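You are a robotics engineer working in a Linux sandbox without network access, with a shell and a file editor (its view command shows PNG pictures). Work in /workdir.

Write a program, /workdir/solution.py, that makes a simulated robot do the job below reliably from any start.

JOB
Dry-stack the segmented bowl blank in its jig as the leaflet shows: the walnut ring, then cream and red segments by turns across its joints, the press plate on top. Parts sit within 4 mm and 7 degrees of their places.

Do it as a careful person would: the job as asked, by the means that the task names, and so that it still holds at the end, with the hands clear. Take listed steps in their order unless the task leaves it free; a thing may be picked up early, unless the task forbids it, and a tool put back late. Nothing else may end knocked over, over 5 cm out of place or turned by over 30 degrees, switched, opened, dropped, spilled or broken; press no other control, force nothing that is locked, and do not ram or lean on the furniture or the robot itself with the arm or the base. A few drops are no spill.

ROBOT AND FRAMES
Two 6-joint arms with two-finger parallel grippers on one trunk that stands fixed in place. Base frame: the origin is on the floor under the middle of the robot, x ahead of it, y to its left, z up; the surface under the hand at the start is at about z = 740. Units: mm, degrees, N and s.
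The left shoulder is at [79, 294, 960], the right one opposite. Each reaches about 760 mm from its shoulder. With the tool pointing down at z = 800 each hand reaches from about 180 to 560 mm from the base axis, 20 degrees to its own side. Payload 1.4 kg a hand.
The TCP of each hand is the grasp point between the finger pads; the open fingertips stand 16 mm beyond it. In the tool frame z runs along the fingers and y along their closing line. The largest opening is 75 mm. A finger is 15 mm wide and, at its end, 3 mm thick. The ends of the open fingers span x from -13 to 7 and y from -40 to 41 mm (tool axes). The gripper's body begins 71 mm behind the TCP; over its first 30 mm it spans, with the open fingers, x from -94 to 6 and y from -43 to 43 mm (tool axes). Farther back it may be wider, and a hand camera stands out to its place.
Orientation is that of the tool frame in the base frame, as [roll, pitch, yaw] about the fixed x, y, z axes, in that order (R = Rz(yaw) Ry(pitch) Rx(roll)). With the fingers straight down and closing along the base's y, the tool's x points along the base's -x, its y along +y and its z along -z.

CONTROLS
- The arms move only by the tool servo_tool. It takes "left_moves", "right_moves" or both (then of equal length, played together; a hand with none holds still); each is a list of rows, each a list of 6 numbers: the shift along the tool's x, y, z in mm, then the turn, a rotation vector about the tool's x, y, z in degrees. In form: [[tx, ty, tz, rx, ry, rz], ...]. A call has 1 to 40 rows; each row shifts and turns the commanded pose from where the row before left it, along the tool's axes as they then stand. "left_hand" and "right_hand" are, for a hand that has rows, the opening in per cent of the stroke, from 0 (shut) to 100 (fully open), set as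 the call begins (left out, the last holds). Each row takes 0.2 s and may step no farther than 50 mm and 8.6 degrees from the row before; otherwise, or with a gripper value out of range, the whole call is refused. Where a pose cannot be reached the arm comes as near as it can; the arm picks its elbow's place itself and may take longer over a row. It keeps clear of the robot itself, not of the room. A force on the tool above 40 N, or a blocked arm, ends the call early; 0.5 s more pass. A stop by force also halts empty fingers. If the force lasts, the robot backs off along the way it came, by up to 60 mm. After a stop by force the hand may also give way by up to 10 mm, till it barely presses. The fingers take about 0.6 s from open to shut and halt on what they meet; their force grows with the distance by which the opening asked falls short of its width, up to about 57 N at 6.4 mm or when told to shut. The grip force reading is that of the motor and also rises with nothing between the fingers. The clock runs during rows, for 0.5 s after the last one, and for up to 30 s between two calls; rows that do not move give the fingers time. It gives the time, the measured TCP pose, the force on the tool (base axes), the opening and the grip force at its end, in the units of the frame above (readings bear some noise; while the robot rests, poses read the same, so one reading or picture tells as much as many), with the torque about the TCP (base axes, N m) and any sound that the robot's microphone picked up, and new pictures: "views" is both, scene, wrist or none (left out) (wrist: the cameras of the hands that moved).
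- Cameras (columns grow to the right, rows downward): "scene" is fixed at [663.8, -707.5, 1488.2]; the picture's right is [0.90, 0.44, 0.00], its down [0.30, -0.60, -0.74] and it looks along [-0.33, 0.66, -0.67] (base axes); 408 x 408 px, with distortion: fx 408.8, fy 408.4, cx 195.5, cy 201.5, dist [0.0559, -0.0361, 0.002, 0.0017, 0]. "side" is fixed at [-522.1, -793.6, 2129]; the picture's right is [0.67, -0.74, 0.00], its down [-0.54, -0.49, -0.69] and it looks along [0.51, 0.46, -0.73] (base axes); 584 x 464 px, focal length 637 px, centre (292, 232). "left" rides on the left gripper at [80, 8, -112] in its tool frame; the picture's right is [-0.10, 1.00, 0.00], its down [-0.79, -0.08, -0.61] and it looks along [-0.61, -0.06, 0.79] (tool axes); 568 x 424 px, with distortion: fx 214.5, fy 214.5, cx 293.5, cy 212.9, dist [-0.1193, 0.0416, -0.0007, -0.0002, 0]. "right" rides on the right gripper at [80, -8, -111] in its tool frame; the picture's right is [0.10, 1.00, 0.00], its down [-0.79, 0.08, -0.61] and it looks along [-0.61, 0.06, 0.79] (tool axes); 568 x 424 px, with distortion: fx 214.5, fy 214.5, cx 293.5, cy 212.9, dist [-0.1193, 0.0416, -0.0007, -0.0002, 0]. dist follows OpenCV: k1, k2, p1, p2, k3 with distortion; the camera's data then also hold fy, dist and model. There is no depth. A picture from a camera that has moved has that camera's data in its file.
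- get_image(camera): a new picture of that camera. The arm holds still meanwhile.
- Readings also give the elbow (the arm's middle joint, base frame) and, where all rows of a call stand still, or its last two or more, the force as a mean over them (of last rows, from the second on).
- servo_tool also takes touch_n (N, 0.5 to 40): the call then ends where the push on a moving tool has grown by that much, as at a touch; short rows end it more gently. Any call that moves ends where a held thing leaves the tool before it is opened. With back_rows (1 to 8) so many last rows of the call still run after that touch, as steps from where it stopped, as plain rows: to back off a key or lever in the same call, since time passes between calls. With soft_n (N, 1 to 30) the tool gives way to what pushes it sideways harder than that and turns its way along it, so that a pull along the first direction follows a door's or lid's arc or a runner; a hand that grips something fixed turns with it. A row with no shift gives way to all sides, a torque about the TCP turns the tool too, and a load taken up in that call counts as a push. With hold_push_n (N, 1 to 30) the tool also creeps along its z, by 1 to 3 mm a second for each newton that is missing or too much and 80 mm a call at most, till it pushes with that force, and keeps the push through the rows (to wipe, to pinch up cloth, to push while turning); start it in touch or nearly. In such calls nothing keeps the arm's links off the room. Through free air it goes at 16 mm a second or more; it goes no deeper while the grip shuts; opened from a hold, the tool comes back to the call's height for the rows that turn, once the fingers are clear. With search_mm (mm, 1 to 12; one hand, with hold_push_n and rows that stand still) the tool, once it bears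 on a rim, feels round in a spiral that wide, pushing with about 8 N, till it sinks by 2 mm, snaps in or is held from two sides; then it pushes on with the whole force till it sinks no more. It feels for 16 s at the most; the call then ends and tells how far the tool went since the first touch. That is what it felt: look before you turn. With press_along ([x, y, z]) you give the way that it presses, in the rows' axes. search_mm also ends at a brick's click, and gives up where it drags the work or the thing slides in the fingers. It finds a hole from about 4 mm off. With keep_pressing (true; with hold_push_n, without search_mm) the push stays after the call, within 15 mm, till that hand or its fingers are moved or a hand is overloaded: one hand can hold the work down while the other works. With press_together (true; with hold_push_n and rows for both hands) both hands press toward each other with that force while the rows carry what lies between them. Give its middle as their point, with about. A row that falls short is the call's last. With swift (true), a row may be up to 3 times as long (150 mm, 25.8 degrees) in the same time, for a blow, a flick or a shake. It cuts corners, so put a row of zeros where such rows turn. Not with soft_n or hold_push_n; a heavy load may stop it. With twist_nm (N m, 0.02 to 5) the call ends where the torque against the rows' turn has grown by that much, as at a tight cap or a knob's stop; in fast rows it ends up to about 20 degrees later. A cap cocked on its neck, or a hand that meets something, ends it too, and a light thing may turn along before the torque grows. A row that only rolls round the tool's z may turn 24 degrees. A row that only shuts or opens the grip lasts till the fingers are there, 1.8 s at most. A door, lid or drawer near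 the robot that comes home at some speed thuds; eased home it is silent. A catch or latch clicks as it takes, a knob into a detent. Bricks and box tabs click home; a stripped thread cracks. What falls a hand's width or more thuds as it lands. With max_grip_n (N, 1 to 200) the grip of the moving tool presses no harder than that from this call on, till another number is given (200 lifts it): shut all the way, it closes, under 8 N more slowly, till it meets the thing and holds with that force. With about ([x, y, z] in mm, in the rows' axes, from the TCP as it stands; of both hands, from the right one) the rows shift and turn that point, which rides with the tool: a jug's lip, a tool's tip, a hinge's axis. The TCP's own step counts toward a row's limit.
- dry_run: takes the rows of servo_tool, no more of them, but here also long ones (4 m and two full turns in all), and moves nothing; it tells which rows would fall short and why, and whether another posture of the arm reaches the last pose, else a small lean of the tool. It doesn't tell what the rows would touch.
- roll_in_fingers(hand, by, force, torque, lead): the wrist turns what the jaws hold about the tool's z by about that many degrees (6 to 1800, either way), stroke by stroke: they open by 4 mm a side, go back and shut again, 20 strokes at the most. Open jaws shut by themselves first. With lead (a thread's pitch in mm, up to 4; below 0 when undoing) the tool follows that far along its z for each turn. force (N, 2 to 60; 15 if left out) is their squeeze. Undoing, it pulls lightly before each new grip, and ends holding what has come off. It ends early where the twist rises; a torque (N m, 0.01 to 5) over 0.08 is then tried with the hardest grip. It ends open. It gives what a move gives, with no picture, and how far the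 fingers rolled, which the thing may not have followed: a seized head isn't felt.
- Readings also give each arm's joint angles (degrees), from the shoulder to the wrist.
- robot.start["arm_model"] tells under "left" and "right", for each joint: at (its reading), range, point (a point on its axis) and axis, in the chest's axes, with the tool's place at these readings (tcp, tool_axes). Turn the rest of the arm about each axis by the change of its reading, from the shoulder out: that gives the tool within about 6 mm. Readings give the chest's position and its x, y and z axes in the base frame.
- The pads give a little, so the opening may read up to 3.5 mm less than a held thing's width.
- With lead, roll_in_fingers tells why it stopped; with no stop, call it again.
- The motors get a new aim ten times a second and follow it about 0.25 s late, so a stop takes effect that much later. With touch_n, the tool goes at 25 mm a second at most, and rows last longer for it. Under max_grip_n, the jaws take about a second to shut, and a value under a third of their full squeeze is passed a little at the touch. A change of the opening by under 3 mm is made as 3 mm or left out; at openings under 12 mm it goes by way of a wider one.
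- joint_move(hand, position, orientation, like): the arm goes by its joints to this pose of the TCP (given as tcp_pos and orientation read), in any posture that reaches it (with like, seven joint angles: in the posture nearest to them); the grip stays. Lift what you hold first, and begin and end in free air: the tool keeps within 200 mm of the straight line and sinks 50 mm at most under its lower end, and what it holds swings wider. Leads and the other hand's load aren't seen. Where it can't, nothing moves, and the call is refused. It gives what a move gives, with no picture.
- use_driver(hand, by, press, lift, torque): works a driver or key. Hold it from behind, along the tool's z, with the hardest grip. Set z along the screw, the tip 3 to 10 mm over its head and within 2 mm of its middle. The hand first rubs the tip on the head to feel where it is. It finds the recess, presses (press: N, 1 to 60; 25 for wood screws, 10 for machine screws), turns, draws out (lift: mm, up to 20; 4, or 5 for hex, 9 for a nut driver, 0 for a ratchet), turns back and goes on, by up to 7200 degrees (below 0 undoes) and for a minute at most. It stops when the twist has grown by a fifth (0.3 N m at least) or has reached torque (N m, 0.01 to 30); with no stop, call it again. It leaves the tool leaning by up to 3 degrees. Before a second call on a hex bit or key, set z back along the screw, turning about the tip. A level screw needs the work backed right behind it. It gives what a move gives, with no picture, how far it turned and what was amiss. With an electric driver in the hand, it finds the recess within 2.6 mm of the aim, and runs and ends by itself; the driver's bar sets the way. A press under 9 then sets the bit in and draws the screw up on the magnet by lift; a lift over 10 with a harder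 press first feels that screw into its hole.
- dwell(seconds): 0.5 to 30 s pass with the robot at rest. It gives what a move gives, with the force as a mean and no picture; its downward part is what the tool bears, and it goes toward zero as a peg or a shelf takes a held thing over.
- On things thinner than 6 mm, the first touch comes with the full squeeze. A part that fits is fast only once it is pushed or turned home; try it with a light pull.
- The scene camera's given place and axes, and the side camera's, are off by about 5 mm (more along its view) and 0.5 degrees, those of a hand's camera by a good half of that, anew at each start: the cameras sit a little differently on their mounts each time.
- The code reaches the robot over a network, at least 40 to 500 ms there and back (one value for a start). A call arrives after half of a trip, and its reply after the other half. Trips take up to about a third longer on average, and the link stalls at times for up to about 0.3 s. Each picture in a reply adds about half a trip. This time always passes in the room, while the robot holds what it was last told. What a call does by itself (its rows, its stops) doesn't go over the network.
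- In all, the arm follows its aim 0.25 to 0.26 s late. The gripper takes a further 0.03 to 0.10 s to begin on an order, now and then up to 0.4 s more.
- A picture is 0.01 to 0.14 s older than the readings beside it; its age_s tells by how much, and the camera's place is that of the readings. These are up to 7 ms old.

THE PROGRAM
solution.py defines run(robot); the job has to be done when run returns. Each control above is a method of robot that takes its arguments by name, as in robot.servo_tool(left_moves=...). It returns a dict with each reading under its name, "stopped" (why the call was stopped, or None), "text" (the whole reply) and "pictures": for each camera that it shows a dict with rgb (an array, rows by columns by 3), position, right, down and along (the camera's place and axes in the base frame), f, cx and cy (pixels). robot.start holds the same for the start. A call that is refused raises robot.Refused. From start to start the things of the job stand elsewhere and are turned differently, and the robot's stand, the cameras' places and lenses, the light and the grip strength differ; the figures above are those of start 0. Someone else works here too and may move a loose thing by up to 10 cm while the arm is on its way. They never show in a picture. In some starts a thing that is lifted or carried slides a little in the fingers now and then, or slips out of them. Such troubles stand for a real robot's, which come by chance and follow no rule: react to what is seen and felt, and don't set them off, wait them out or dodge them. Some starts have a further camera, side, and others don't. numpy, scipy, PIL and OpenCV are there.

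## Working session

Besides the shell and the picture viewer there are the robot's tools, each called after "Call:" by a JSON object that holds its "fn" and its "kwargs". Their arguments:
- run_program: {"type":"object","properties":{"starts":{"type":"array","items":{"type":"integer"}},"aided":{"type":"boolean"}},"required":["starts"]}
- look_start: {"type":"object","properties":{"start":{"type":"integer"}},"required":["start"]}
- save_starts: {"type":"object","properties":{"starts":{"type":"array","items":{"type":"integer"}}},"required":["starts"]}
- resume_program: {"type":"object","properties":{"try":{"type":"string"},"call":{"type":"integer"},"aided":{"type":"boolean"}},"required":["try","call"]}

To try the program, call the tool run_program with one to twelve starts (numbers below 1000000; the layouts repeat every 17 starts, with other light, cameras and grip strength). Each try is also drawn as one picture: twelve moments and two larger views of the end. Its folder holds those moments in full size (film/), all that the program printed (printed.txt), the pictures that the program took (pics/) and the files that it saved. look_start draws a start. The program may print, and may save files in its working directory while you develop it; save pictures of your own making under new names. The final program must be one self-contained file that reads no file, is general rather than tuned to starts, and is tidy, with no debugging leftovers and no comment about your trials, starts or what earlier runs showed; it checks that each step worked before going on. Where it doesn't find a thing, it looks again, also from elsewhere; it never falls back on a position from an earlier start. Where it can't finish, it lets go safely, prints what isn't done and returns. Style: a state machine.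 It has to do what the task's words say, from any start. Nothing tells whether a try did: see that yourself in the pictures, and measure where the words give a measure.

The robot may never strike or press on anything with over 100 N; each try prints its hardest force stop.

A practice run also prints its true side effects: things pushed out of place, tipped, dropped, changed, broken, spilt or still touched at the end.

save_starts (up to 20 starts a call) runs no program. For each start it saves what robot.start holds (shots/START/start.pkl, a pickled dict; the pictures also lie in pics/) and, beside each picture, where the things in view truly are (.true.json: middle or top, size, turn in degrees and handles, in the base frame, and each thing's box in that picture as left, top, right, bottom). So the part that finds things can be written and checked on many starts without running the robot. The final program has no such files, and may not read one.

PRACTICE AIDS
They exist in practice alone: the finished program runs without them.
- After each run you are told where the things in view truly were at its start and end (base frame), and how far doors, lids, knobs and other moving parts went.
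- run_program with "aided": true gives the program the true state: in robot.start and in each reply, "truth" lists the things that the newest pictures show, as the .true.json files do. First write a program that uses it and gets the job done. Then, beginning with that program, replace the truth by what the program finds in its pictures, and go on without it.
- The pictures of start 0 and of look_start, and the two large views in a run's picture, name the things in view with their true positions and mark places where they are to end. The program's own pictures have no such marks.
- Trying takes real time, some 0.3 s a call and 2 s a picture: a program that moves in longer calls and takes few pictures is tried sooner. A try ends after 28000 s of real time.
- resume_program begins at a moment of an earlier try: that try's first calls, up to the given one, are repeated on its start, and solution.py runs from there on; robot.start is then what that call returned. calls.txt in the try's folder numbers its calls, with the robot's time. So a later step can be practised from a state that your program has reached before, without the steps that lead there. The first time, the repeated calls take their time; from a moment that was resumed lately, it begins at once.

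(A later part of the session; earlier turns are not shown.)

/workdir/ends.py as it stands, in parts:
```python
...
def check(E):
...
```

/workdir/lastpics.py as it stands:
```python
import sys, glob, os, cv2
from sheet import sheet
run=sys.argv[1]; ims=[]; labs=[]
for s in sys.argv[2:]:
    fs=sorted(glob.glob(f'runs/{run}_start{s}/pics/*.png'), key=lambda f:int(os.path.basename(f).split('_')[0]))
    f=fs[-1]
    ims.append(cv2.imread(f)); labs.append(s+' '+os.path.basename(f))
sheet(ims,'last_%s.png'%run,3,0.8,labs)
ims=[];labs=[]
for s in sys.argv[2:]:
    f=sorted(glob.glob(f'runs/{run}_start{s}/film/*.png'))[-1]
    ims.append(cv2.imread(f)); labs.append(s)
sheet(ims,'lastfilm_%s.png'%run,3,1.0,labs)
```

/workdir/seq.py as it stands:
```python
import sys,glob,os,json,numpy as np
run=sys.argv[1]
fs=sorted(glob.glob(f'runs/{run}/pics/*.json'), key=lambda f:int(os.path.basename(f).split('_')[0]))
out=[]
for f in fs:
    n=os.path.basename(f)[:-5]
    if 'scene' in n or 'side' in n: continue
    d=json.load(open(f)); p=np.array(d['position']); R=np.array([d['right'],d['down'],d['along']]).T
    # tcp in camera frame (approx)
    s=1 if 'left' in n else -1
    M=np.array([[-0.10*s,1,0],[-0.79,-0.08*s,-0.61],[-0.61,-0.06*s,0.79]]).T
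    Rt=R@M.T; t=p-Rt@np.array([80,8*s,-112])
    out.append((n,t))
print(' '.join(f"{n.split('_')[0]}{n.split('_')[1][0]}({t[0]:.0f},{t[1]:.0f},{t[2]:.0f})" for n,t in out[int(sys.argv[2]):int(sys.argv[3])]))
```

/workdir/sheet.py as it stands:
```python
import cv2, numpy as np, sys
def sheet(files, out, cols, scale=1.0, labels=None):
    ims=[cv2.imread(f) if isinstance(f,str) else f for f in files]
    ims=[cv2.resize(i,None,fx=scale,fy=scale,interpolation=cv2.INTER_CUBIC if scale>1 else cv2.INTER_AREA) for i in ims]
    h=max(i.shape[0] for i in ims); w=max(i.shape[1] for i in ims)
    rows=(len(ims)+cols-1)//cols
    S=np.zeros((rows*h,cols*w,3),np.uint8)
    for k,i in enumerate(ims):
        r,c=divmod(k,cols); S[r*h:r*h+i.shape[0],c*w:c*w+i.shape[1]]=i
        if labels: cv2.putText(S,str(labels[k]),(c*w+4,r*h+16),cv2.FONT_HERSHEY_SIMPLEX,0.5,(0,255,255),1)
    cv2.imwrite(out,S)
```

View /workdir/lastfilm_037.png

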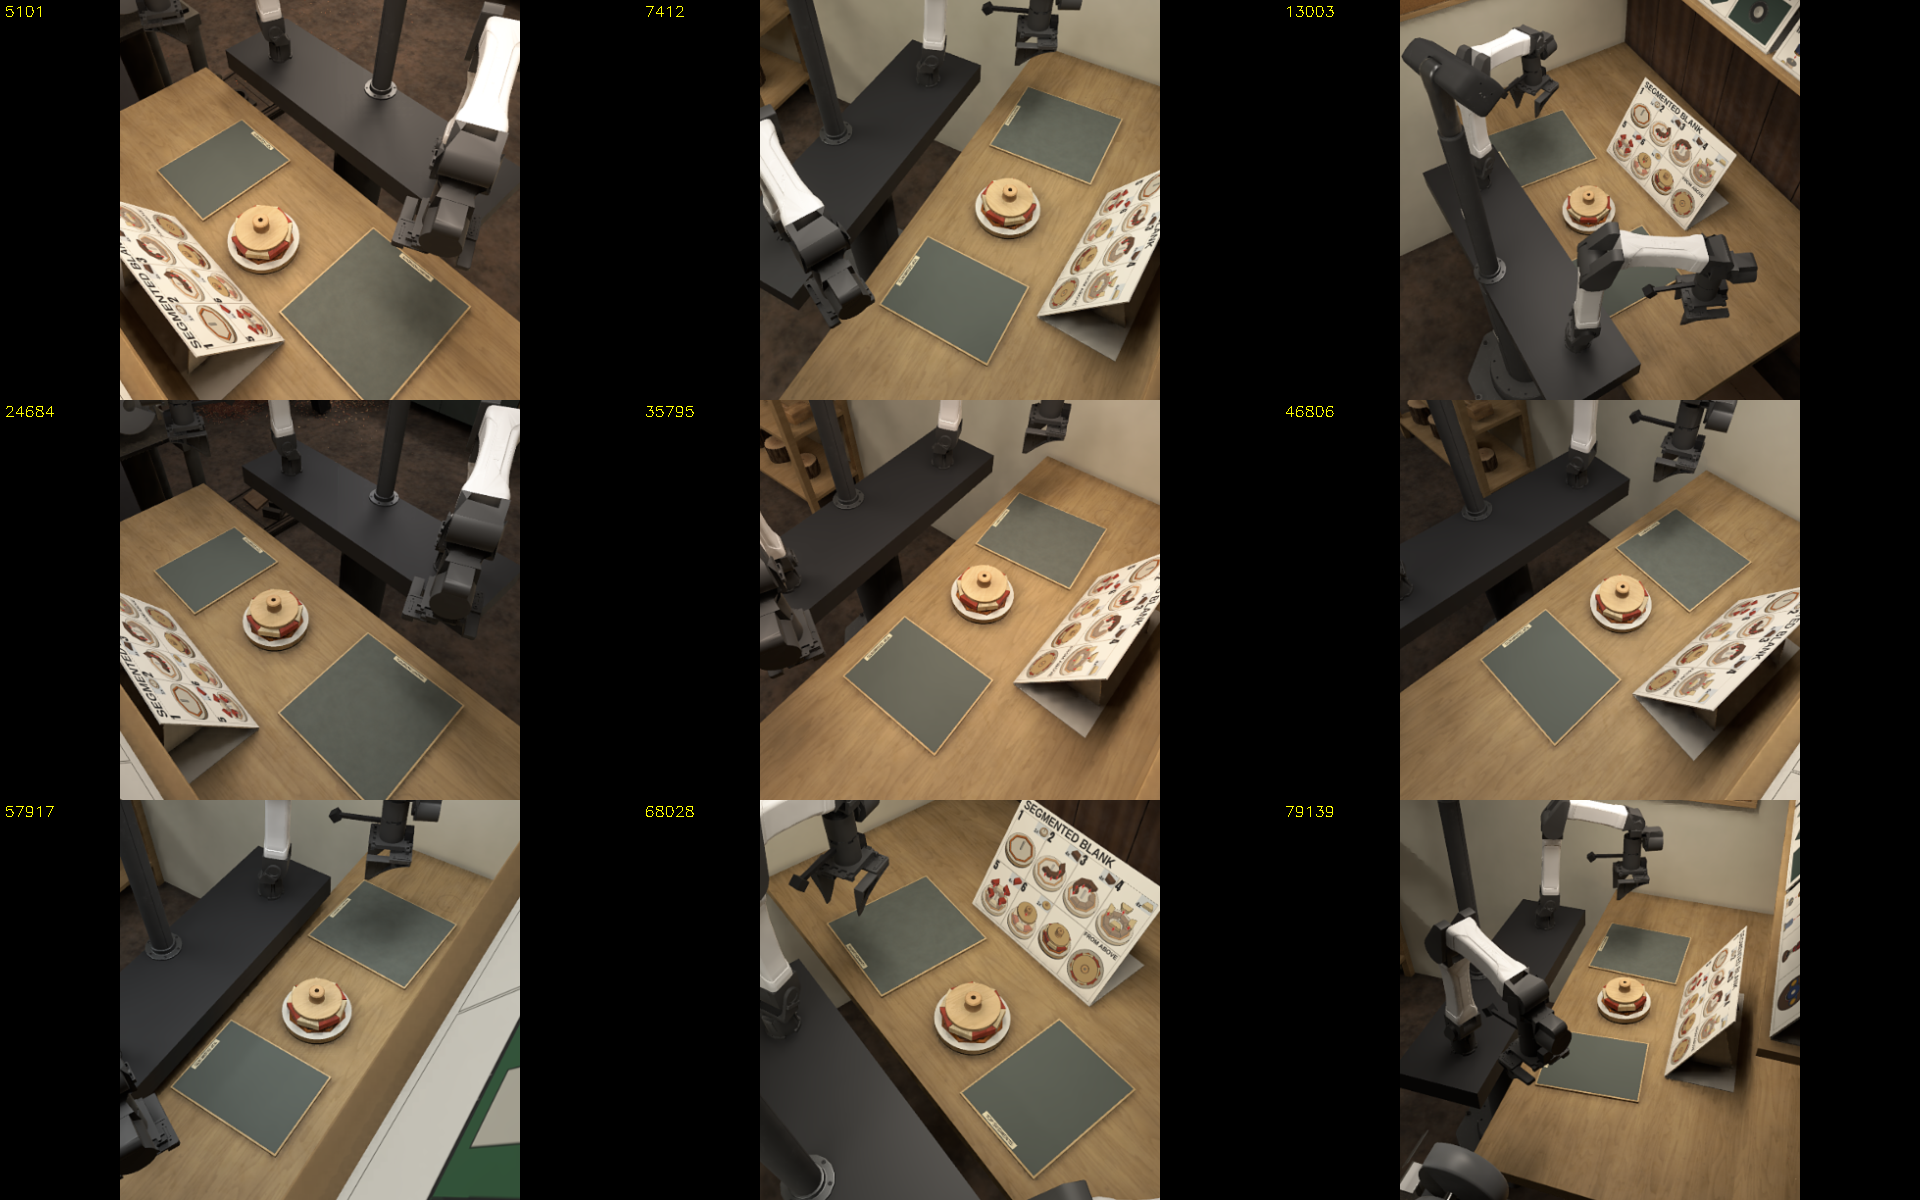

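View /workdir/last_037.png

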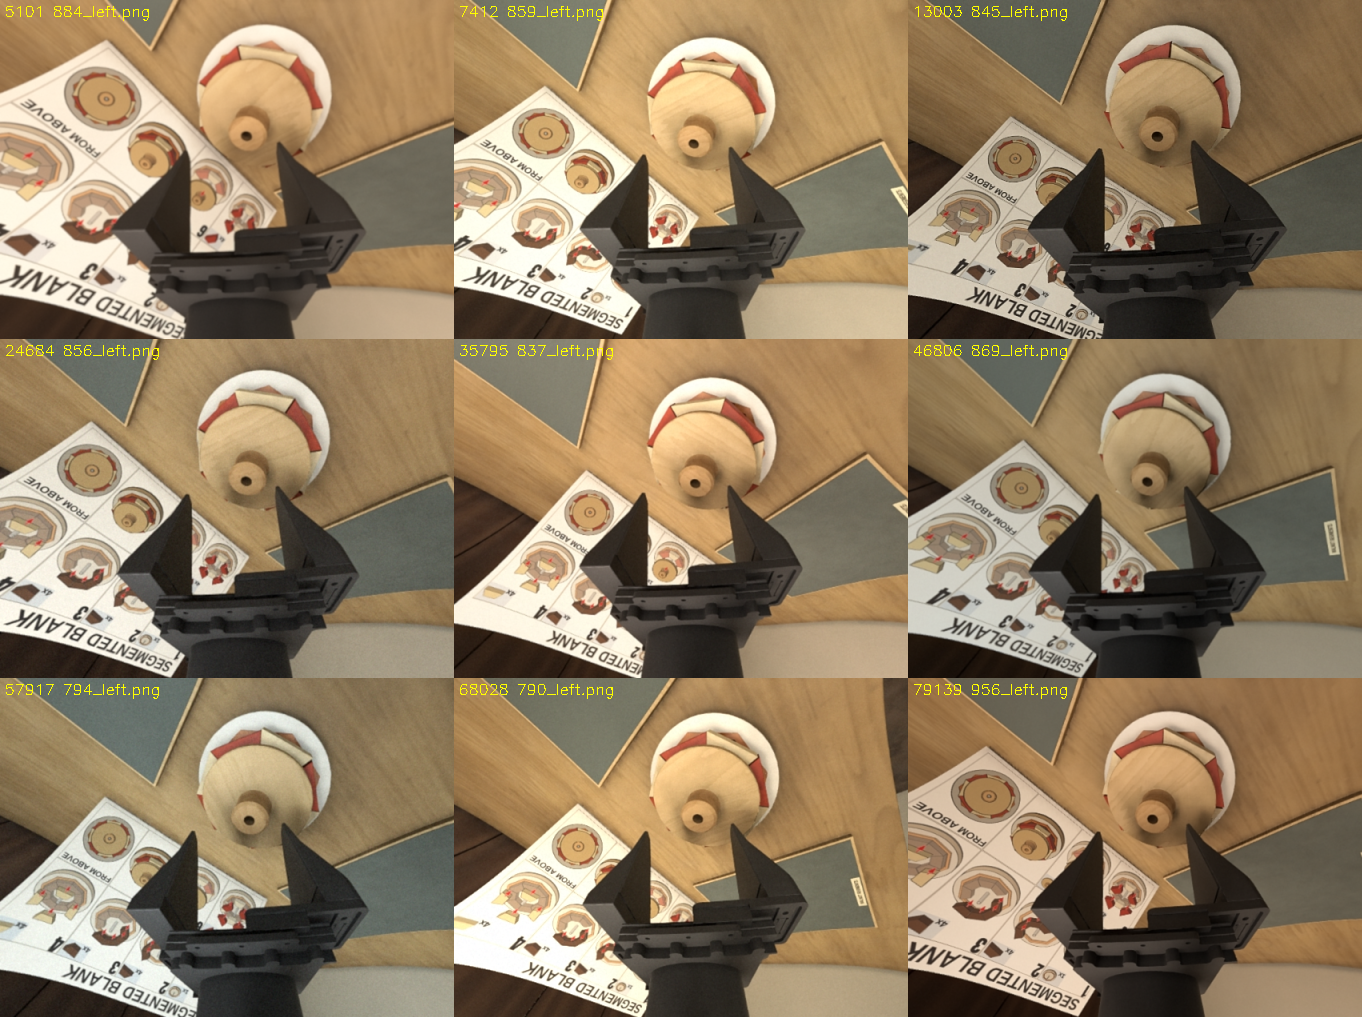

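Call:
{"fn": "run_program", "kwargs": {"starts": [170002,340003,510006,680007,850008,119009,289012,459013,629014,799016]}}

```text
start 170002: the program ran to its end; ended at 1415 s after 776 calls; force stops 0; side effects: none; picture: runs/038_start170002/film.png
truly, at the start (base frame, mm): ring jig middle [387.0, 141.0, 779.0], turned 6.0 degrees; walnut segment middle [280.0, 308.0, 758.0], turned -89.0 degrees; walnut segment middle [280.0, 398.0, 758.0], turned -95.0 degrees; walnut segment middle [269.0, 463.0, 758.0], turned -180.0 degrees; walnut segment middle [328.0, 323.0, 758.0], turned -75.0 degrees; walnut segment middle [340.0, 398.0, 758.0], turned -87.0 degrees; walnut segment middle [356.0, 477.0, 758.0], turned -33.0 degrees; walnut segment middle [382.0, 336.0, 758.0], turned 80.0 degrees; walnut segment middle [450.0, 304.0, 758.0], turned 81.0 degrees; maple segment middle [262.0, -72.0, 758.0], turned 164.0 degrees; padauk segment middle [295.0, -229.0, 758.0], turned 128.0 degrees; maple segment middle [355.0, -92.0, 758.0], turned -82.0 degrees; padauk segment middle [328.0, -309.0, 749.0], turned -28.0 degrees; maple segment middle [419.0, -90.0, 758.0], turned -94.0 degrees; padauk segment middle [430.0, -257.0, 757.0], turned 92.0 degrees; maple segment middle [501.0, -119.0, 758.0], turned -8.0 degrees
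truly, at the end (base frame, mm): ring jig middle [387.0, 141.0, 779.0], turned 6.0 degrees; walnut segment middle [358.0, 104.0, 775.0], turned -39.0 degrees; walnut segment middle [392.0, 94.0, 775.0], turned 6.0 degrees; walnut segment middle [424.0, 112.0, 775.0], turned 51.0 degrees; walnut segment middle [341.0, 135.0, 775.0], turned -84.0 degrees; maple segment middle [362.0, 191.0, 793.0], turned -151.0 degrees; padauk segment middle [371.0, 90.0, 793.0], turned -17.0 degrees; maple segment middle [411.0, 95.0, 793.0], turned 28.0 degrees; padauk segment middle [403.0, 192.0, 793.0], turned 163.0 degrees; maple segment middle [340.0, 116.0, 793.0], turned -62.0 degrees; padauk segment middle [439.0, 126.0, 793.0], turned 74.0 degrees; maple segment middle [434.0, 166.0, 793.0], turned 119.0 degrees; padauk segment middle [335.0, 158.0, 793.0], turned -107.0 degrees; press plate middle [387.0, 141.0, 822.0], turned -70.0 degrees; walnut segments board middle [390.0, 403.0, 744.0], turned -90.0 degrees; top segments board middle [387.0, -143.0, 744.0], turned -88.0 degrees
The blank is stacked and the press plate is on.

start 340003: the program ran to its end; ended at 1459 s after 791 calls; force stops 0; side effects: none; picture: runs/038_start340003/film.png
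truly, at the start (base frame, mm): ring jig middle [342.0, 136.0, 779.0], turned 27.0 degrees; walnut segment middle [203.0, 318.0, 758.0], turned -55.0 degrees; walnut segment middle [236.0, 452.0, 758.0], turned 67.0 degrees; walnut segment middle [223.0, 552.0, 758.0], turned 37.0 degrees; walnut segment middle [291.0, 341.0, 758.0], turned -97.0 degrees; walnut segment middle [295.0, 431.0, 758.0], turned -90.0 degrees; walnut segment middle [316.0, 553.0, 758.0], turned 37.0 degrees; walnut segment middle [356.0, 338.0, 758.0], turned -89.0 degrees; walnut segment middle [415.0, 362.0, 758.0], turned 12.0 degrees; maple segment middle [243.0, -24.0, 758.0], turned 149.0 degrees; padauk segment middle [230.0, -168.0, 758.0], turned 55.0 degrees; maple segment middle [309.0, -56.0, 758.0], turned -84.0 degrees; padauk segment middle [361.0, -266.0, 749.0], turned 19.0 degrees; maple segment middle [373.0, -56.0, 758.0], turned -96.0 degrees; padauk segment middle [378.0, -199.0, 758.0], turned -135.0 degrees; maple segment middle [463.0, -100.0, 758.0], turned -17.0 degrees
truly, at the end (base frame, mm): ring jig middle [342.0, 136.0, 779.0], turned 27.0 degrees; walnut segment middle [363.0, 95.0, 775.0], turned 27.0 degrees; walnut segment middle [327.0, 92.0, 775.0], turned -18.0 degrees; walnut segment middle [386.0, 122.0, 775.0], turned 72.0 degrees; walnut segment middle [382.0, 156.0, 775.0], turned 117.0 degrees; walnut segment middle [356.0, 181.0, 775.0], turned 162.0 degrees; walnut segment middle [299.0, 151.0, 775.0], turned -108.0 degrees; walnut segment middle [321.0, 178.0, 775.0], turned -153.0 degrees; walnut segment middle [300.0, 116.0, 775.0], turned -63.0 degrees; maple segment middle [338.0, 190.0, 793.0], turned -175.0 degrees; padauk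 segment middle [384.0, 103.0, 793.0], turned 50.0 degrees; maple segment middle [395.0, 141.0, 793.0], turned 95.0 degrees; padauk segment middle [307.0, 96.0, 793.0], turned -41.0 degrees; maple segment middle [288.0, 131.0, 793.0], turned -85.0 degrees; padauk segment middle [301.0, 170.0, 793.0], turned -131.0 degrees; maple segment middle [347.0, 82.0, 793.0], turned 4.0 degrees
The blank is stacked and the press plate is on.

start 510006: the program ran to its end; ended at 1393 s after 735 calls; force stops 0; side effects: none; picture: runs/038_start510006/film.png
truly, at the start (base frame, mm): ring jig middle [347.0, 110.0, 779.0], turned -156.0 degrees; walnut segment middle [216.0, 355.0, 758.0], turned -94.0 degrees; walnut segment middle [223.0, 445.0, 758.0], turned -100.0 degrees; walnut segment middle [230.0, 535.0, 758.0], turned -93.0 degrees; walnut segment middle [276.0, 350.0, 758.0], turned -99.0 degrees; walnut segment middle [283.0, 440.0, 758.0], turned -92.0 degrees; walnut segment middle [290.0, 530.0, 758.0], turned -98.0 degrees; walnut segment middle [351.0, 369.0, 758.0], turned 151.0 degrees; walnut segment middle [405.0, 340.0, 758.0], turned -97.0 degrees; maple segment middle [234.0, -129.0, 758.0], turned -9.0 degrees; padauk segment middle [217.0, -246.0, 758.0], turned 157.0 degrees; maple segment middle [309.0, -106.0, 758.0], turned -84.0 degrees; padauk segment middle [309.0, -210.0, 758.0], turned -90.0 degrees; maple segment middle [373.0, -106.0, 758.0], turned -96.0 degrees; padauk segment middle [397.0, -212.0, 758.0], turned 24.0 degrees; maple segment middle [437.0, -106.0, 758.0], turned -95.0 degrees
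truly, at the end (base frame, mm): ring jig middle [347.0, 110.0, 779.0], turned -156.0 degrees; walnut segment middle [332.0, 67.0, 775.0], turned -20.0 degrees; walnut segment middle [367.0, 69.0, 775.0], turned 25.0 degrees; walnut segment middle [303.0, 125.0, 775.0], turned -110.0 degrees; walnut segment middle [305.0, 90.0, 775.0], turned -66.0 degrees; walnut segment middle [328.0, 152.0, 775.0], turned -155.0 degrees; walnut segment middle [388.0, 129.0, 775.0], turned 114.0 degrees; walnut segment middle [362.0, 154.0, 775.0], turned 160.0 degrees; walnut segment middle [391.0, 94.0, 775.0], turned 70.0 degrees; maple segment middle [349.0, 57.0, 793.0], turned 3.0 degrees; padauk segment middle [383.0, 150.0, 793.0], turned 138.0 degrees; maple segment middle [345.0, 162.0, 793.0], turned -177.0 degrees; padauk segment middle [311.0, 71.0, 793.0], turned -42.0 degrees; maple segment middle [293.0, 108.0, 793.0], turned -86.0 degrees; padauk segment middle [387.0, 74.0, 793.0], turned 46.0 degrees; maple segment middle [400.0, 112.0, 793.0], turned 92.0 degrees
The blank is stacked and the press plate is on.

start 680007: the program ran to its end; ended at 1790 s after 803 calls; force stops 0; side effects: none; picture: runs/038_start680007/film.png
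truly, at the start (base frame, mm): ring jig middle [456.0, 138.0, 779.0], turned -45.0 degrees; walnut segment middle [278.0, 368.0, 758.0], turned -142.0 degrees; walnut segment middle [318.0, 436.0, 758.0], turned -153.0 degrees; walnut segment middle [316.0, 541.0, 758.0], turned -87.0 degrees; walnut segment middle [351.0, 353.0, 758.0], turned -28.0 degrees; walnut segment middle [377.0, 451.0, 758.0], turned -86.0 degrees; walnut segment middle [391.0, 591.0, 758.0], turned -154.0 degrees; walnut segment middle [416.0, 375.0, 758.0], turned -21.0 degrees; walnut segment middle [517.0, 334.0, 758.0], turned -4.0 degrees; maple segment middle [345.0, -56.0, 758.0], turned -85.0 degrees; padauk segment middle [300.0, -226.0, 755.0], turned -153.0 degrees; maple segment middle [409.0, -56.0, 758.0], turned -84.0 degrees; padauk segment middle [399.0, -195.0, 758.0], turned -111.0 degrees; maple segment middle [473.0, -56.0, 758.0], turned -96.0 degrees; padauk segment middle [511.0, -164.0, 758.0], turned 144.0 degrees; maple segment middle [545.0, -28.0, 758.0], turned 48.0 degrees
truly, at the end (base frame, mm): ring jig middle [456.0, 138.0, 779.0], turned -45.0 degrees; walnut segment middle [423.0, 171.0, 775.0], turned -135.0 degrees; walnut segment middle [488.0, 105.0, 775.0], turned 44.0 degrees; walnut segment middle [488.0, 171.0, 775.0], turned 135.0 degrees; walnut segment middle [410.0, 138.0, 775.0], turned -91.0 degrees; walnut segment middle [423.0, 106.0, 775.0], turned -46.0 degrees; walnut segment middle [456.0, 183.0, 775.0], turned 180.0 degrees; walnut segment middle [455.0, 91.0, 775.0], turned -1.0 degrees; walnut segment middle [502.0, 139.0, 775.0], turned 90.0 degrees; maple segment middle [405.0, 118.0, 793.0], turned -68.0 degrees;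 padauk segment middle [435.0, 89.0, 793.0], turned -22.0 degrees; maple segment middle [476.0, 88.0, 793.0], turned 22.0 degrees; padauk segment middle [504.0, 117.0, 793.0], turned 68.0 degrees; maple segment middle [506.0, 159.0, 793.0], turned 112.0 degrees; padauk segment middle [477.0, 187.0, 793.0], turned 157.0 degrees; maple segment middle [436.0, 189.0, 793.0], turned -158.0 degrees
grip: the fingers do not hold the cream part
The blank is stacked and the press plate is on.

start 850008: the program ran to its end; ended at 1374 s after 744 calls; force stops 0; side effects: none; picture: runs/038_start850008/film.png
truly, at the start (base frame, mm): ring jig middle [430.0, 122.0, 779.0], turned -90.0 degrees; walnut segment middle [311.0, 292.0, 758.0], turned 25.0 degrees; walnut segment middle [326.0, 406.0, 758.0], turned -97.0 degrees; walnut segment middle [314.0, 481.0, 758.0], turned 131.0 degrees; walnut segment middle [381.0, 302.0, 758.0], turned 16.0 degrees; walnut segment middle [400.0, 391.0, 758.0], turned -7.0 degrees; walnut segment middle [392.0, 542.0, 758.0], turned -19.0 degrees; walnut segment middle [460.0, 305.0, 758.0], turned 22.0 degrees; walnut segment middle [513.0, 310.0, 758.0], turned -94.0 degrees; maple segment middle [302.0, -91.0, 758.0], turned -150.0 degrees; padauk segment middle [342.0, -252.0, 758.0], turned -114.0 degrees; maple segment middle [368.0, -69.0, 758.0], turned 95.0 degrees; padauk segment middle [372.0, -179.0, 758.0], turned -9.0 degrees; maple segment middle [468.0, -102.0, 758.0], turned -95.0 degrees; padauk segment middle [470.0, -206.0, 758.0], turned -88.0 degrees; maple segment middle [531.0, -69.0, 758.0], turned 134.0 degrees
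truly, at the end (base frame, mm): ring jig middle [430.0, 122.0, 779.0], turned -90.0 degrees; walnut segment middle [384.0, 122.0, 775.0], turned -91.0 degrees; walnut segment middle [462.0, 155.0, 775.0], turned 135.0 degrees; walnut segment middle [429.0, 168.0, 775.0], turned -179.0 degrees; walnut segment middle [477.0, 122.0, 775.0], turned 90.0 degrees; walnut segment middle [397.0, 155.0, 775.0], turned -135.0 degrees; walnut segment middle [397.0, 89.0, 775.0], turned -45.0 degrees; walnut segment middle [431.0, 76.0, 775.0], turned -1.0 degrees; walnut segment middle [463.0, 89.0, 775.0], turned 45.0 degrees; maple segment middle [449.0, 74.0, 793.0], turned 22.0 degrees; padauk segment middle [409.0, 73.0, 793.0], turned -22.0 degrees; maple segment middle [479.0, 142.0, 793.0], turned 113.0 degrees; padauk segment middle [449.0, 172.0, 793.0], turned 159.0 degrees; maple segment middle [409.0, 172.0, 793.0], turned -156.0 degrees; padauk segment middle [380.0, 142.0, 793.0], turned -113.0 degrees; maple segment middle [381.0, 101.0, 793.0], turned -67.0 degrees
The blank is stacked and the press plate is on.

start 119009: the program ran to its end; ended at 1742 s after 883 calls; force stops 0; side effects: none; picture: runs/038_start119009/film.png
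truly, at the start (base frame, mm): ring jig middle [316.0, 142.0, 779.0], turned 67.0 degrees; walnut segment middle [193.0, 368.0, 758.0], turned -151.0 degrees; walnut segment middle [230.0, 448.0, 758.0], turned -95.0 degrees; walnut segment middle [214.0, 509.0, 758.0], turned -171.0 degrees; walnut segment middle [290.0, 358.0, 758.0], turned -94.0 degrees; walnut segment middle [290.0, 448.0, 758.0], turned -87.0 degrees; walnut segment middle [294.0, 559.0, 758.0], turned 79.0 degrees; walnut segment middle [335.0, 399.0, 758.0], turned 108.0 degrees; walnut segment middle [396.0, 401.0, 758.0], turned -33.0 degrees; maple segment middle [198.0, -111.0, 758.0], turned -99.0 degrees; padauk segment middle [184.0, -198.0, 756.0], turned 34.0 degrees; maple segment middle [301.0, -53.0, 758.0], turned -82.0 degrees; padauk segment middle [318.0, -194.0, 758.0], turned -97.0 degrees; maple segment middle [365.0, -51.0, 758.0], turned -94.0 degrees; padauk segment middle [369.0, -155.0, 758.0], turned -87.0 degrees; maple segment middle [431.0, -31.0, 758.0], turned -127.0 degrees
truly, at the end (base frame, mm): ring jig middle [316.0, 142.0, 779.0], turned 67.0 degrees; walnut segment middle [359.0, 124.0, 775.0], turned 67.0 degrees; walnut segment middle [332.0, 183.0, 775.0], turned 157.0 degrees; walnut segment middle [359.0, 160.0, 775.0], turned 112.0 degrees; walnut segment middle [273.0, 124.0, 775.0], turned -68.0 degrees; walnut segment middle [298.0, 185.0, 775.0], turned -157.0 degrees; walnut segment middle [333.0, 99.0, 775.0], turned 22.0 degrees; walnut segment middle [273.0, 160.0, 775.0], turned -112.0 degrees; walnut segment middle [298.0, 100.0, 775.0], turned -23.0 degrees; maple segment middle [370.0, 142.0, 793.0], turned 90.0 degrees; padauk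 segment middle [354.0, 180.0, 793.0], turned 135.0 degrees; maple segment middle [316.0, 88.0, 793.0], turned 0.0 degrees; padauk segment middle [278.0, 104.0, 793.0], turned -44.0 degrees; maple segment middle [263.0, 143.0, 793.0], turned -90.0 degrees; padauk segment middle [354.0, 104.0, 793.0], turned 45.0 degrees; maple segment middle [317.0, 196.0, 793.0], turned -180.0 degrees
carry: the part cannot be put in its place as it is held
The blank is stacked and the press plate is on.

start 289012: the program ran to its end; ended at 1471 s after 714 calls; force stops 0; side effects: none; picture: runs/038_start289012/film.png
truly, at the start (base frame, mm): ring jig middle [315.0, 97.0, 779.0], turned 41.0 degrees; walnut segment middle [220.0, 329.0, 758.0], turned -95.0 degrees; walnut segment middle [234.0, 397.0, 758.0], turned -153.0 degrees; walnut segment middle [223.0, 478.0, 758.0], turned 40.0 degrees; walnut segment middle [280.0, 323.0, 758.0], turned -100.0 degrees; walnut segment middle [289.0, 412.0, 758.0], turned -93.0 degrees; walnut segment middle [298.0, 502.0, 758.0], turned -99.0 degrees; walnut segment middle [344.0, 316.0, 758.0], turned -92.0 degrees; walnut segment middle [414.0, 347.0, 758.0], turned -87.0 degrees; maple segment middle [232.0, -193.0, 758.0], turned 3.0 degrees; padauk segment middle [236.0, -273.0, 758.0], turned 163.0 degrees; maple segment middle [307.0, -110.0, 758.0], turned -82.0 degrees; padauk segment middle [311.0, -214.0, 758.0], turned -88.0 degrees; maple segment middle [371.0, -107.0, 758.0], turned -94.0 degrees; padauk segment middle [375.0, -211.0, 758.0], turned -87.0 degrees; maple segment middle [456.0, -91.0, 758.0], turned -114.0 degrees
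truly, at the end (base frame, mm): ring jig middle [315.0, 97.0, 779.0], turned 41.0 degrees; walnut segment middle [346.0, 63.0, 775.0], turned 41.0 degrees; walnut segment middle [360.0, 95.0, 775.0], turned 86.0 degrees; walnut segment middle [279.0, 68.0, 775.0], turned -50.0 degrees; walnut segment middle [269.0, 101.0, 775.0], turned -95.0 degrees; walnut segment middle [349.0, 128.0, 775.0], turned 131.0 degrees; walnut segment middle [318.0, 143.0, 775.0], turned 176.0 degrees; walnut segment middle [284.0, 132.0, 775.0], turned -139.0 degrees; walnut segment middle [311.0, 51.0, 775.0], turned -4.0 degrees; maple segment middle [298.0, 148.0, 793.0], turned -162.0 degrees; padauk segment middle [340.0, 146.0, 793.0], turned 153.0 degrees; maple segment middle [332.0, 47.0, 793.0], turned 18.0 degrees; padauk segment middle [363.0, 73.0, 793.0], turned 64.0 degrees; maple segment middle [264.0, 80.0, 793.0], turned -72.0 degrees; padauk segment middle [268.0, 121.0, 793.0], turned -116.0 degrees; maple segment middle [366.0, 114.0, 793.0], turned 109.0 degrees
The blank is stacked and the press plate is on.

start 459013: the program ran to its end; ended at 1491 s after 787 calls; force stops 0; side effects: none; picture: runs/038_start459013/film.png
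truly, at the start (base frame, mm): ring jig middle [504.0, 32.0, 779.0], turned -78.0 degrees; walnut segment middle [347.0, 233.0, 758.0], turned -48.0 degrees; walnut segment middle [377.0, 375.0, 758.0], turned -96.0 degrees; walnut segment middle [374.0, 440.0, 758.0], turned -95.0 degrees; walnut segment middle [415.0, 229.0, 758.0], turned 36.0 degrees; walnut segment middle [422.0, 343.0, 758.0], turned -94.0 degrees; walnut segment middle [435.0, 423.0, 758.0], turned 83.0 degrees; walnut segment middle [475.0, 245.0, 758.0], turned -93.0 degrees; walnut segment middle [547.0, 212.0, 758.0], turned -69.0 degrees; maple segment middle [369.0, -232.0, 758.0], turned -63.0 degrees; padauk segment middle [354.0, -309.0, 758.0], turned 158.0 degrees; maple segment middle [459.0, -206.0, 758.0], turned -84.0 degrees; padauk segment middle [469.0, -279.0, 758.0], turned -131.0 degrees; maple segment middle [523.0, -206.0, 758.0], turned -96.0 degrees; padauk segment middle [465.0, -413.0, 749.0], turned -68.0 degrees; maple segment middle [587.0, -206.0, 758.0], turned -95.0 degrees
truly, at the end (base frame, mm): ring jig middle [465.0, 53.0, 779.0], turned -79.0 degrees; walnut segment middle [504.0, 26.0, 775.0], turned 56.0 degrees; walnut segment middle [420.0, 45.0, 775.0], turned -80.0 degrees; walnut segment middle [438.0, 16.0, 775.0], turned -35.0 degrees; walnut segment middle [428.0, 79.0, 775.0], turned -124.0 degrees; walnut segment middle [456.0, 98.0, 775.0], turned -169.0 degrees; walnut segment middle [492.0, 91.0, 775.0], turned 146.0 degrees; walnut segment middle [473.0, 7.0, 775.0], turned 11.0 degrees; maple segment middle [496.0, 8.0, 793.0], turned 33.0 degrees; padauk segment middle [476.0, 105.0, 793.0], turned 169.0 degrees; maple segment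 middle [435.0, 97.0, 793.0], turned -146.0 degrees; padauk segment middle [413.0, 63.0, 793.0], turned -102.0 degrees; maple segment middle [509.0, 83.0, 793.0], turned 124.0 degrees; padauk segment middle [455.0, 1.0, 793.0], turned -11.0 degrees; maple segment middle [421.0, 23.0, 793.0], turned -57.0 degrees; padauk segment middle [519.0, 44.0, 793.0], turned 79.0 degrees
The blank is stacked and the press plate is on.

start 629014: the program ran to its end; ended at 1432 s after 794 calls; force stops 0; side effects: none; picture: runs/038_start629014/film.png
truly, at the start (base frame, mm): ring jig middle [450.0, 73.0, 779.0], turned -74.0 degrees; walnut segment middle [312.0, 297.0, 758.0], turned -180.0 degrees; walnut segment middle [330.0, 344.0, 758.0], turned 176.0 degrees; walnut segment middle [329.0, 419.0, 758.0], turned -112.0 degrees; walnut segment middle [364.0, 226.0, 758.0], turned 173.0 degrees; walnut segment middle [398.0, 354.0, 758.0], turned -85.0 degrees; walnut segment middle [395.0, 444.0, 758.0], turned -91.0 degrees; walnut segment middle [467.0, 267.0, 758.0], turned -84.0 degrees; walnut segment middle [531.0, 269.0, 758.0], turned -90.0 degrees; maple segment middle [280.0, -188.0, 758.0], turned 95.0 degrees; padauk segment middle [289.0, -351.0, 755.0], turned -152.0 degrees; maple segment middle [397.0, -149.0, 758.0], turned -94.0 degrees; padauk segment middle [403.0, -333.0, 758.0], turned 166.0 degrees; maple segment middle [456.0, -170.0, 758.0], turned -93.0 degrees; padauk segment middle [461.0, -274.0, 758.0], turned -86.0 degrees; maple segment middle [520.0, -167.0, 758.0], turned -92.0 degrees
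truly, at the end (base frame, mm): ring jig middle [441.0, 77.0, 779.0], turned -74.0 degrees; walnut segment middle [463.0, 118.0, 775.0], turned 152.0 degrees; walnut segment middle [428.0, 122.0, 775.0], turned -163.0 degrees; walnut segment middle [400.0, 99.0, 775.0], turned -119.0 degrees; walnut segment middle [485.0, 90.0, 775.0], turned 106.0 degrees; walnut segment middle [396.0, 64.0, 775.0], turned -74.0 degrees; walnut segment middle [418.0, 37.0, 775.0], turned -29.0 degrees; walnut segment middle [481.0, 55.0, 775.0], turned 62.0 degrees; walnut segment middle [454.0, 33.0, 775.0], turned 16.0 degrees; maple segment middle [474.0, 36.0, 793.0], turned 38.0 degrees; padauk segment middle [494.0, 71.0, 793.0], turned 84.0 degrees; maple segment middle [408.0, 120.0, 793.0], turned -141.0 degrees; padauk segment middle [447.0, 132.0, 793.0], turned 174.0 degrees; maple segment middle [483.0, 111.0, 793.0], turned 129.0 degrees; padauk segment middle [435.0, 24.0, 793.0], turned -7.0 degrees; maple segment middle [400.0, 43.0, 793.0], turned -52.0 degrees
The blank is stacked and the press plate is on.

start 799016: the program ran to its end; ended at 2291 s after 1106 calls; force stops 0; side effects: none; picture: runs/038_start799016/film.png
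truly, at the start (base frame, mm): ring jig middle [480.0, 22.0, 779.0], turned -90.0 degrees; walnut segment middle [369.0, 217.0, 758.0], turned -90.0 degrees; walnut segment middle [371.0, 307.0, 758.0], turned -96.0 degrees; walnut segment middle [361.0, 430.0, 758.0], turned 149.0 degrees; walnut segment middle [437.0, 195.0, 758.0], turned 66.0 degrees; walnut segment middle [431.0, 306.0, 758.0], turned -88.0 degrees; walnut segment middle [432.0, 396.0, 758.0], turned -94.0 degrees; walnut segment middle [494.0, 215.0, 758.0], turned -87.0 degrees; walnut segment middle [589.0, 184.0, 758.0], turned 13.0 degrees; maple segment middle [398.0, -217.0, 758.0], turned 22.0 degrees; padauk segment middle [395.0, -318.0, 758.0], turned 110.0 degrees; maple segment middle [456.0, -188.0, 758.0], turned -80.0 degrees; padauk segment middle [479.0, -306.0, 758.0], turned -81.0 degrees; maple segment middle [520.0, -183.0, 758.0], turned -92.0 degrees; padauk segment middle [580.0, -355.0, 753.0], turned -172.0 degrees; maple segment middle [589.0, -152.0, 758.0], turned 91.0 degrees
truly, at the end (base frame, mm): ring jig middle [441.0, 79.0, 779.0], turned -95.0 degrees; walnut segment middle [487.0, 76.0, 775.0], turned 86.0 degrees; walnut segment middle [405.0, 50.0, 775.0], turned -50.0 degrees; walnut segment middle [471.0, 44.0, 775.0], turned 41.0 degrees; walnut segment middle [444.0, 126.0, 775.0], turned 176.0 degrees; walnut segment middle [395.0, 84.0, 775.0], turned -95.0 degrees; walnut segment middle [411.0, 115.0, 775.0], turned -139.0 degrees; walnut segment middle [437.0, 34.0, 775.0], turned -6.0 degrees; maple segment middle [457.0, 29.0, 793.0], turned 18.0 degrees; padauk segment middle [466.0, 127.0, 793.0], turned 152.0 degrees; maple segment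 middle [391.0, 63.0, 793.0], turned -72.0 degrees; padauk segment middle [416.0, 31.0, 793.0], turned -27.0 degrees; maple segment middle [426.0, 131.0, 793.0], turned -162.0 degrees; padauk segment middle [394.0, 105.0, 793.0], turned -117.0 degrees; maple segment middle [492.0, 95.0, 793.0], turned 107.0 degrees; padauk segment middle [489.0, 54.0, 793.0], turned 62.0 degrees
The blank is stacked and the press plate is on.
```

```bash
cd /workdir && cat > ends5.py <<'EOF'
from ends import check
E = {
170002: "387 141 6|358 104 -39,392 94 6,424 112 51,341 135 -84|362 191 -151,411 95 28,340 116 -62,434 166 119|371 90 -17,403 192 163,439 126 74,335 158 -107",
340003: "342 136 27|363 95 27,327 92 -18,386 122 72,382 156 117,356 181 162,299 151 -108,321 178 -153,300 116 -63|338 190 -175,395 141 95,288 131 -85,347 82 4|384 103 50,307 96 -41,301 170 -131",
510006: "347 110 -156|332 67 -20,367 69 25,303 125 -110,305 90 -66,328 152 -155,388 129 114,362 154 160,391 94 70|349 57 3,345 162 -177,293 108 -86,400 112 92|383 150 138,311 71 -42,387 74 46",
680007: "456 138 -45|423 171 -135,488 105 44,488 171 135,410 138 -91,423 106 -46,456 183 180,455 91 -1,502 139 90|405 118 -68,476 88 22,506 159 112,436 189 -158|435 89 -22,504 117 68,477 187 157",
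850008: "430 122 -90|384 122 -91,462 155 135,429 168 -179,477 122 90,397 155 -135,397 89 -45,431 76 -1,463 89 45|449 74 22,479 142 113,409 172 -156,381 101 -67|409 73 -22,449 172 159,380 142 -113",
119009: "316 142 67|359 124 67,332 183 157,359 160 112,273 124 -68,298 185 -157,333 99 22,273 160 -112,298 100 -23|370 142 90,316 88 0,263 143 -90,317 196 -180|354 180 135,278 104 -44,354 104 45",
289012: "315 97 41|346 63 41,360 95 86,279 68 -50,269 101 -95,349 128 131,318 143 176,284 132 -139,311 51 -4|298 148 -162,332 47 18,264 80 -72,366 114 109|340 146 153,363 73 64,268 121 -116",
459013: "465 53 -79|504 26 56,420 45 -80,438 16 -35,428 79 -124,456 98 -169,492 91 146,473 7 11|496 8 33,435 97 -146,509 83 124,421 23 -57|476 105 169,413 63 -102,455 1 -11,519 44 79",
629014: "441 77 -74|463 118 152,428 122 -163,400 99 -119,485 90 106,396 64 -74,418 37 -29,481 55 62,454 33 16|474 36 38,408 120 -141,483 111 129,400 43 -52|494 71 84,447 132 174,435 24 -7",
799016: "441 79 -95|487 76 86,405 50 -50,471 44 41,444 126 176,395 84 -95,411 115 -139,437 34 -6|457 29 18,391 63 -72,426 131 -162,492 95 107|466 127 152,416 31 -27,394 105 -117,489 54 62",
}
check(E)
EOF
python ends5.py; python lastpics.py 038 170002 340003 510006 680007 850008 119009 289012 459013 629014 799016; python seq.py 038_start799016 0 330; grep -n "def jig_move" -A32 solution.py
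```

```text
170002 worst 3.0 mm 0.5 deg [[4, 5, 6, 7], [0, 2, 4, 6], [1, 3, 5, 7]]
340003 worst 2.2 mm 0.5 deg [[0, 1, 2, 3, 4, 5, 6, 7], [1, 3, 5, 7], [2, 4, 6]]
510006 worst 1.8 mm 2.5 deg [[0, 1, 2, 3, 4, 5, 6, 7], [1, 3, 5, 7], [0, 2, 4]]
680007 worst 1.6 mm 1.0 deg [[0, 1, 2, 3, 4, 5, 6, 7], [1, 3, 5, 7], [0, 2, 6]]
850008 worst 2.1 mm 1.5 deg [[0, 1, 2, 3, 4, 5, 6, 7], [0, 2, 4, 6], [3, 5, 7]]
119009 worst 2.3 mm 1.5 deg [[0, 1, 2, 3, 4, 5, 6, 7], [0, 2, 4, 6], [3, 5, 7]]
289012 worst 1.8 mm 1.0 deg [[0, 1, 2, 3, 4, 5, 6, 7], [1, 3, 5, 7], [0, 2, 6]]
459013 worst 2.3 mm 1.0 deg [[0, 1, 3, 4, 5, 6, 7], [0, 2, 4, 6], [1, 3, 5, 7]]
629014 worst 1.8 mm 1.0 deg [[0, 1, 2, 3, 4, 5, 6, 7], [0, 2, 4, 6], [1, 3, 7]]
799016 worst 1.6 mm 1.0 deg [[0, 1, 2, 4, 5, 6, 7], [0, 2, 4, 6], [1, 3, 5, 7]]
000l(304,141,995) 000r(296,-149,1014) 005l(285,132,991) 008l(476,-13,890) 011l(486,0,893) 013l(382,80,941) 016l(484,-3,889) 018l(449,36,913) 024r(438,-22,917) 026r(490,26,888) 029r(535,51,892) 031r(372,-69,943) 034r(522,35,892) 036r(435,-18,912) 042r(460,2,892) 046r(425,-163,954) 048r(267,-178,953) 051r(260,-448,951) 053r(423,-437,955) 059l(499,54,902) 063l(433,155,954) 065l(265,172,952) 068l(259,450,951) 070l(433,441,956) 075l(526,37,861) 102l(439,62,891) 104l(440,68,893) 106l(438,73,889) 111l(441,305,852) 120l(395,76,859) 126l(384,74,797) 128l(383,72,801) 137l(395,70,804) 145l(438,66,880) 151l(497,206,850) 162l(405,103,858) 168l(399,114,797) 170l(398,116,801) 174l(407,106,805) 182l(438,75,882) 186l(377,306,852) 189l(431,310,879) 199l(403,41,860) 204l(392,32,796) 209l(392,33,799) 218l(402,41,803) 228l(438,69,879) 233l(444,184,850) 235l(502,170,881) 248l(441,116,857) 254l(442,131,795) 256l(441,132,799) 261l(442,120,802) 269l(438,73,881) 273l(434,398,849) 276l(494,417,880) 285l(475,103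,859) 291l(481,113,796) 296l(484,112,798) 303l(475,104,801) 310l(439,70,879) 315l(374,211,850) 324l(483,63,863) 329l(492,61,799) 333l(495,63,803) 343l(483,64,804) 354l(436,73,882) 358l(442,66,890) 360l(439,69,892) 362l(437,73,889) 367l(361,439,848) 377l(471,32,863) 383l(479,21,799) 386l(478,19,805) 395l(471,28,802) 404l(438,64,882) 408l(588,178,855) 420l(430,23,863) 424l(426,13,801) 427l(430,10,807) 435l(431,24,807) 437l(430,22,806) 446l(437,71,880) 449l(442,67,889) 451l(439,69,891) 453l(436,72,888) 458r(455,-192,853) 471r(389,67,859) 475r(377,60,812) 480r(376,61,815) 487r(387,65,817) 494r(390,39,882) 498r(400,-217,851) 506r(456,34,860) 511r(457,23,811) 516r(457,22,814) 519r(455,33,819) 530r(384,28,877) 533r(440,86,887) 535r(440,88,889) 537r(443,86,887) 541r(518,-180,848) 559r(363,-17,853) 565l(355,-33,854) 575l(418,120,850) 581l(416,134,806) 584l(415,135,812) 590l(420,123,813) 599l(438,75,881) 603l(440,65,890) 605l(439,68,893) 607l(437,72,889) 609l(438,33,883) 611l(495,60,879) 616r(595,-159,863) 632r(370,-24,850) 637l(362,-28,857) 646l(495,90,857) 651l(503,93,811) 655l(506,91,815) 661l(494,87,817) 667l(438,66,879) 670l(440,64,889) 672l(440,68,892) 674l(436,73,889) 676l(439,33,881) 678l(497,59,882) 684r(481,-309,853) 692r(420,37,861) 697r(410,23,815) 700r(411,24,818) 708r(416,36,821) 715r(410,58,884) 718r(438,88,887) 721r(441,87,889) 723r(443,86,890) 727r(395,-322,852) 740r(360,-19,852) 746l(353,-32,854) 755l(462,120,855) 760l(468,133,805) 763l(469,133,808) 767l(464,122,811) 775l(439,71,877) 778l(441,66,890) 780l(439,69,892) 782l(436,72,888) 784l(440,34,880) 787l(497,61,878) 792r(577,-374,863) 803r(392,107,863) 807r(376,110,815) 810r(379,117,821) 813r(389,112,819) 825r(376,24,879) 828r(441,84,886) 831r(439,88,889) 833r(443,86,889) 835r(349,48,879) 837r(334,110,884) 842l(423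,128,853) 844l(480,106,881) 859l(319,19,854) 862l(363,-28,881) 865l(439,65,890) 867l(439,70,891) 869l(436,72,887) 871l(440,32,883) 873l(495,62,874) 877l(470,121,852) 891l(364,-38,852) 894l(440,63,890) 896l(440,69,891) 899l(435,72,888) 901l(439,33,882) 903l(499,61,878) 907l(393,95,853) 923l(319,110,853) 926l(439,65,891) 928l(440,69,893) 930l(436,72,888) 932l(439,32,881) 935l(496,61,878) 939l(320,18,850) 941l(364,-27,882) 950l(428,126,854) 954l(420,138,807) 956l(424,137,811) 960l(427,127,816) 970l(439,74,881) 973l(440,66,890) 975l(440,69,891) 977l(437,72,889) 980l(438,34,876) 982l(496,62,875) 986l(316,112,848) 994l(389,90,860) 999l(377,96,812) 1002l(377,98,818) 1007l(388,93,819) 1018l(434,73,882) 1022l(439,65,890) 1024l(439,69,892) 1026l(433,72,887) 1028l(437,32,882) 1031l(496,61,879) 1035l(363,-40,848) 1043l(466,121,856) 1049l(469,132,809) 1051l(471,131,814) 1057l(466,121,814) 1065l(438,71,877) 1068l(440,66,890) 1070l(439,69,892) 1072l(437,71,888) 1074l(440,33,882) 1076l(496,61,877) 1082r(597,-290,864) 1098r(365,-19,852) 1103l(356,-29,854) 1111l(484,42,859) 1116l(493,37,810) 1118l(494,37,815) 1124l(484,43,814) 1130l(437,72,882) 1135l(440,67,889) 1137l(439,69,891) 1139l(437,73,888) 1143l(556,373,853) 1152l(441,68,870) 1158l(442,67,867) 1163l(441,68,873) 1166l(441,66,890) 1168l(439,69,893) 1170l(436,72,888)
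2059:    def jig_move(self):
2060-        """A move of the jig into the arms' reach: by no more than its leeway, unless the job is stuck."""
2061-        site = self.site
2062-        way = site.way_for_jig(self.jig_drawn, JIG_LEEWAY if self.idle_moves < self.PATIENCE else np.inf)
2063-        if way is None or self.draws.count(self.step) == self.DRAWS_PER_STEP:
2064-            return None
2065-        grips, end = Grips.of(site.jig), shift(way) @ site.jig.pose
2066-        move = Move(site.jig, Options.as_it_lies(site, site.jig, grips),
2067-                    Options(site, grips, [end], [site.effort(end, grips, [])]))
2068-        return move if np.isfinite(move.cost) else None
2069-
2070-    def hover(self):
2071-        """Takes the open hand to above the part that is to be moved, and looks."""
2072-        move = self.move
2073-        self.use(move.arm)
2074-        move.arm.spread_fingers(move.width + 2 * FINGER_ROOM)
2075-        move.arm.travel(backed_off(move.part.pose @ move.grip, 26))
2076-        move.arm.anchor()
2077-        return move.arm.look()
2078-
2079-    def reach_for(self, tool):
2080-        """Brings the open fingers down round a part."""
2081-        above = backed_off(tool, 26)
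2082-        self.arm.travel(above)
2083-        self.arm.glide(above)
2084-        self.arm.settle(above, 2.0, 3.0)
2085-        self.arm.glide(tool, 7)
2086-        miss = step_between(self.arm.pose, tool)
2087-        if miss[2] > -5:
2088-            miss = self.arm.settle(tool, 1.8, 1.2)
2089-        if np.linalg.norm(miss[:3]) > 4:
2090-            raise Mishap('the fingers are blocked on their way to the part')
2091-
```

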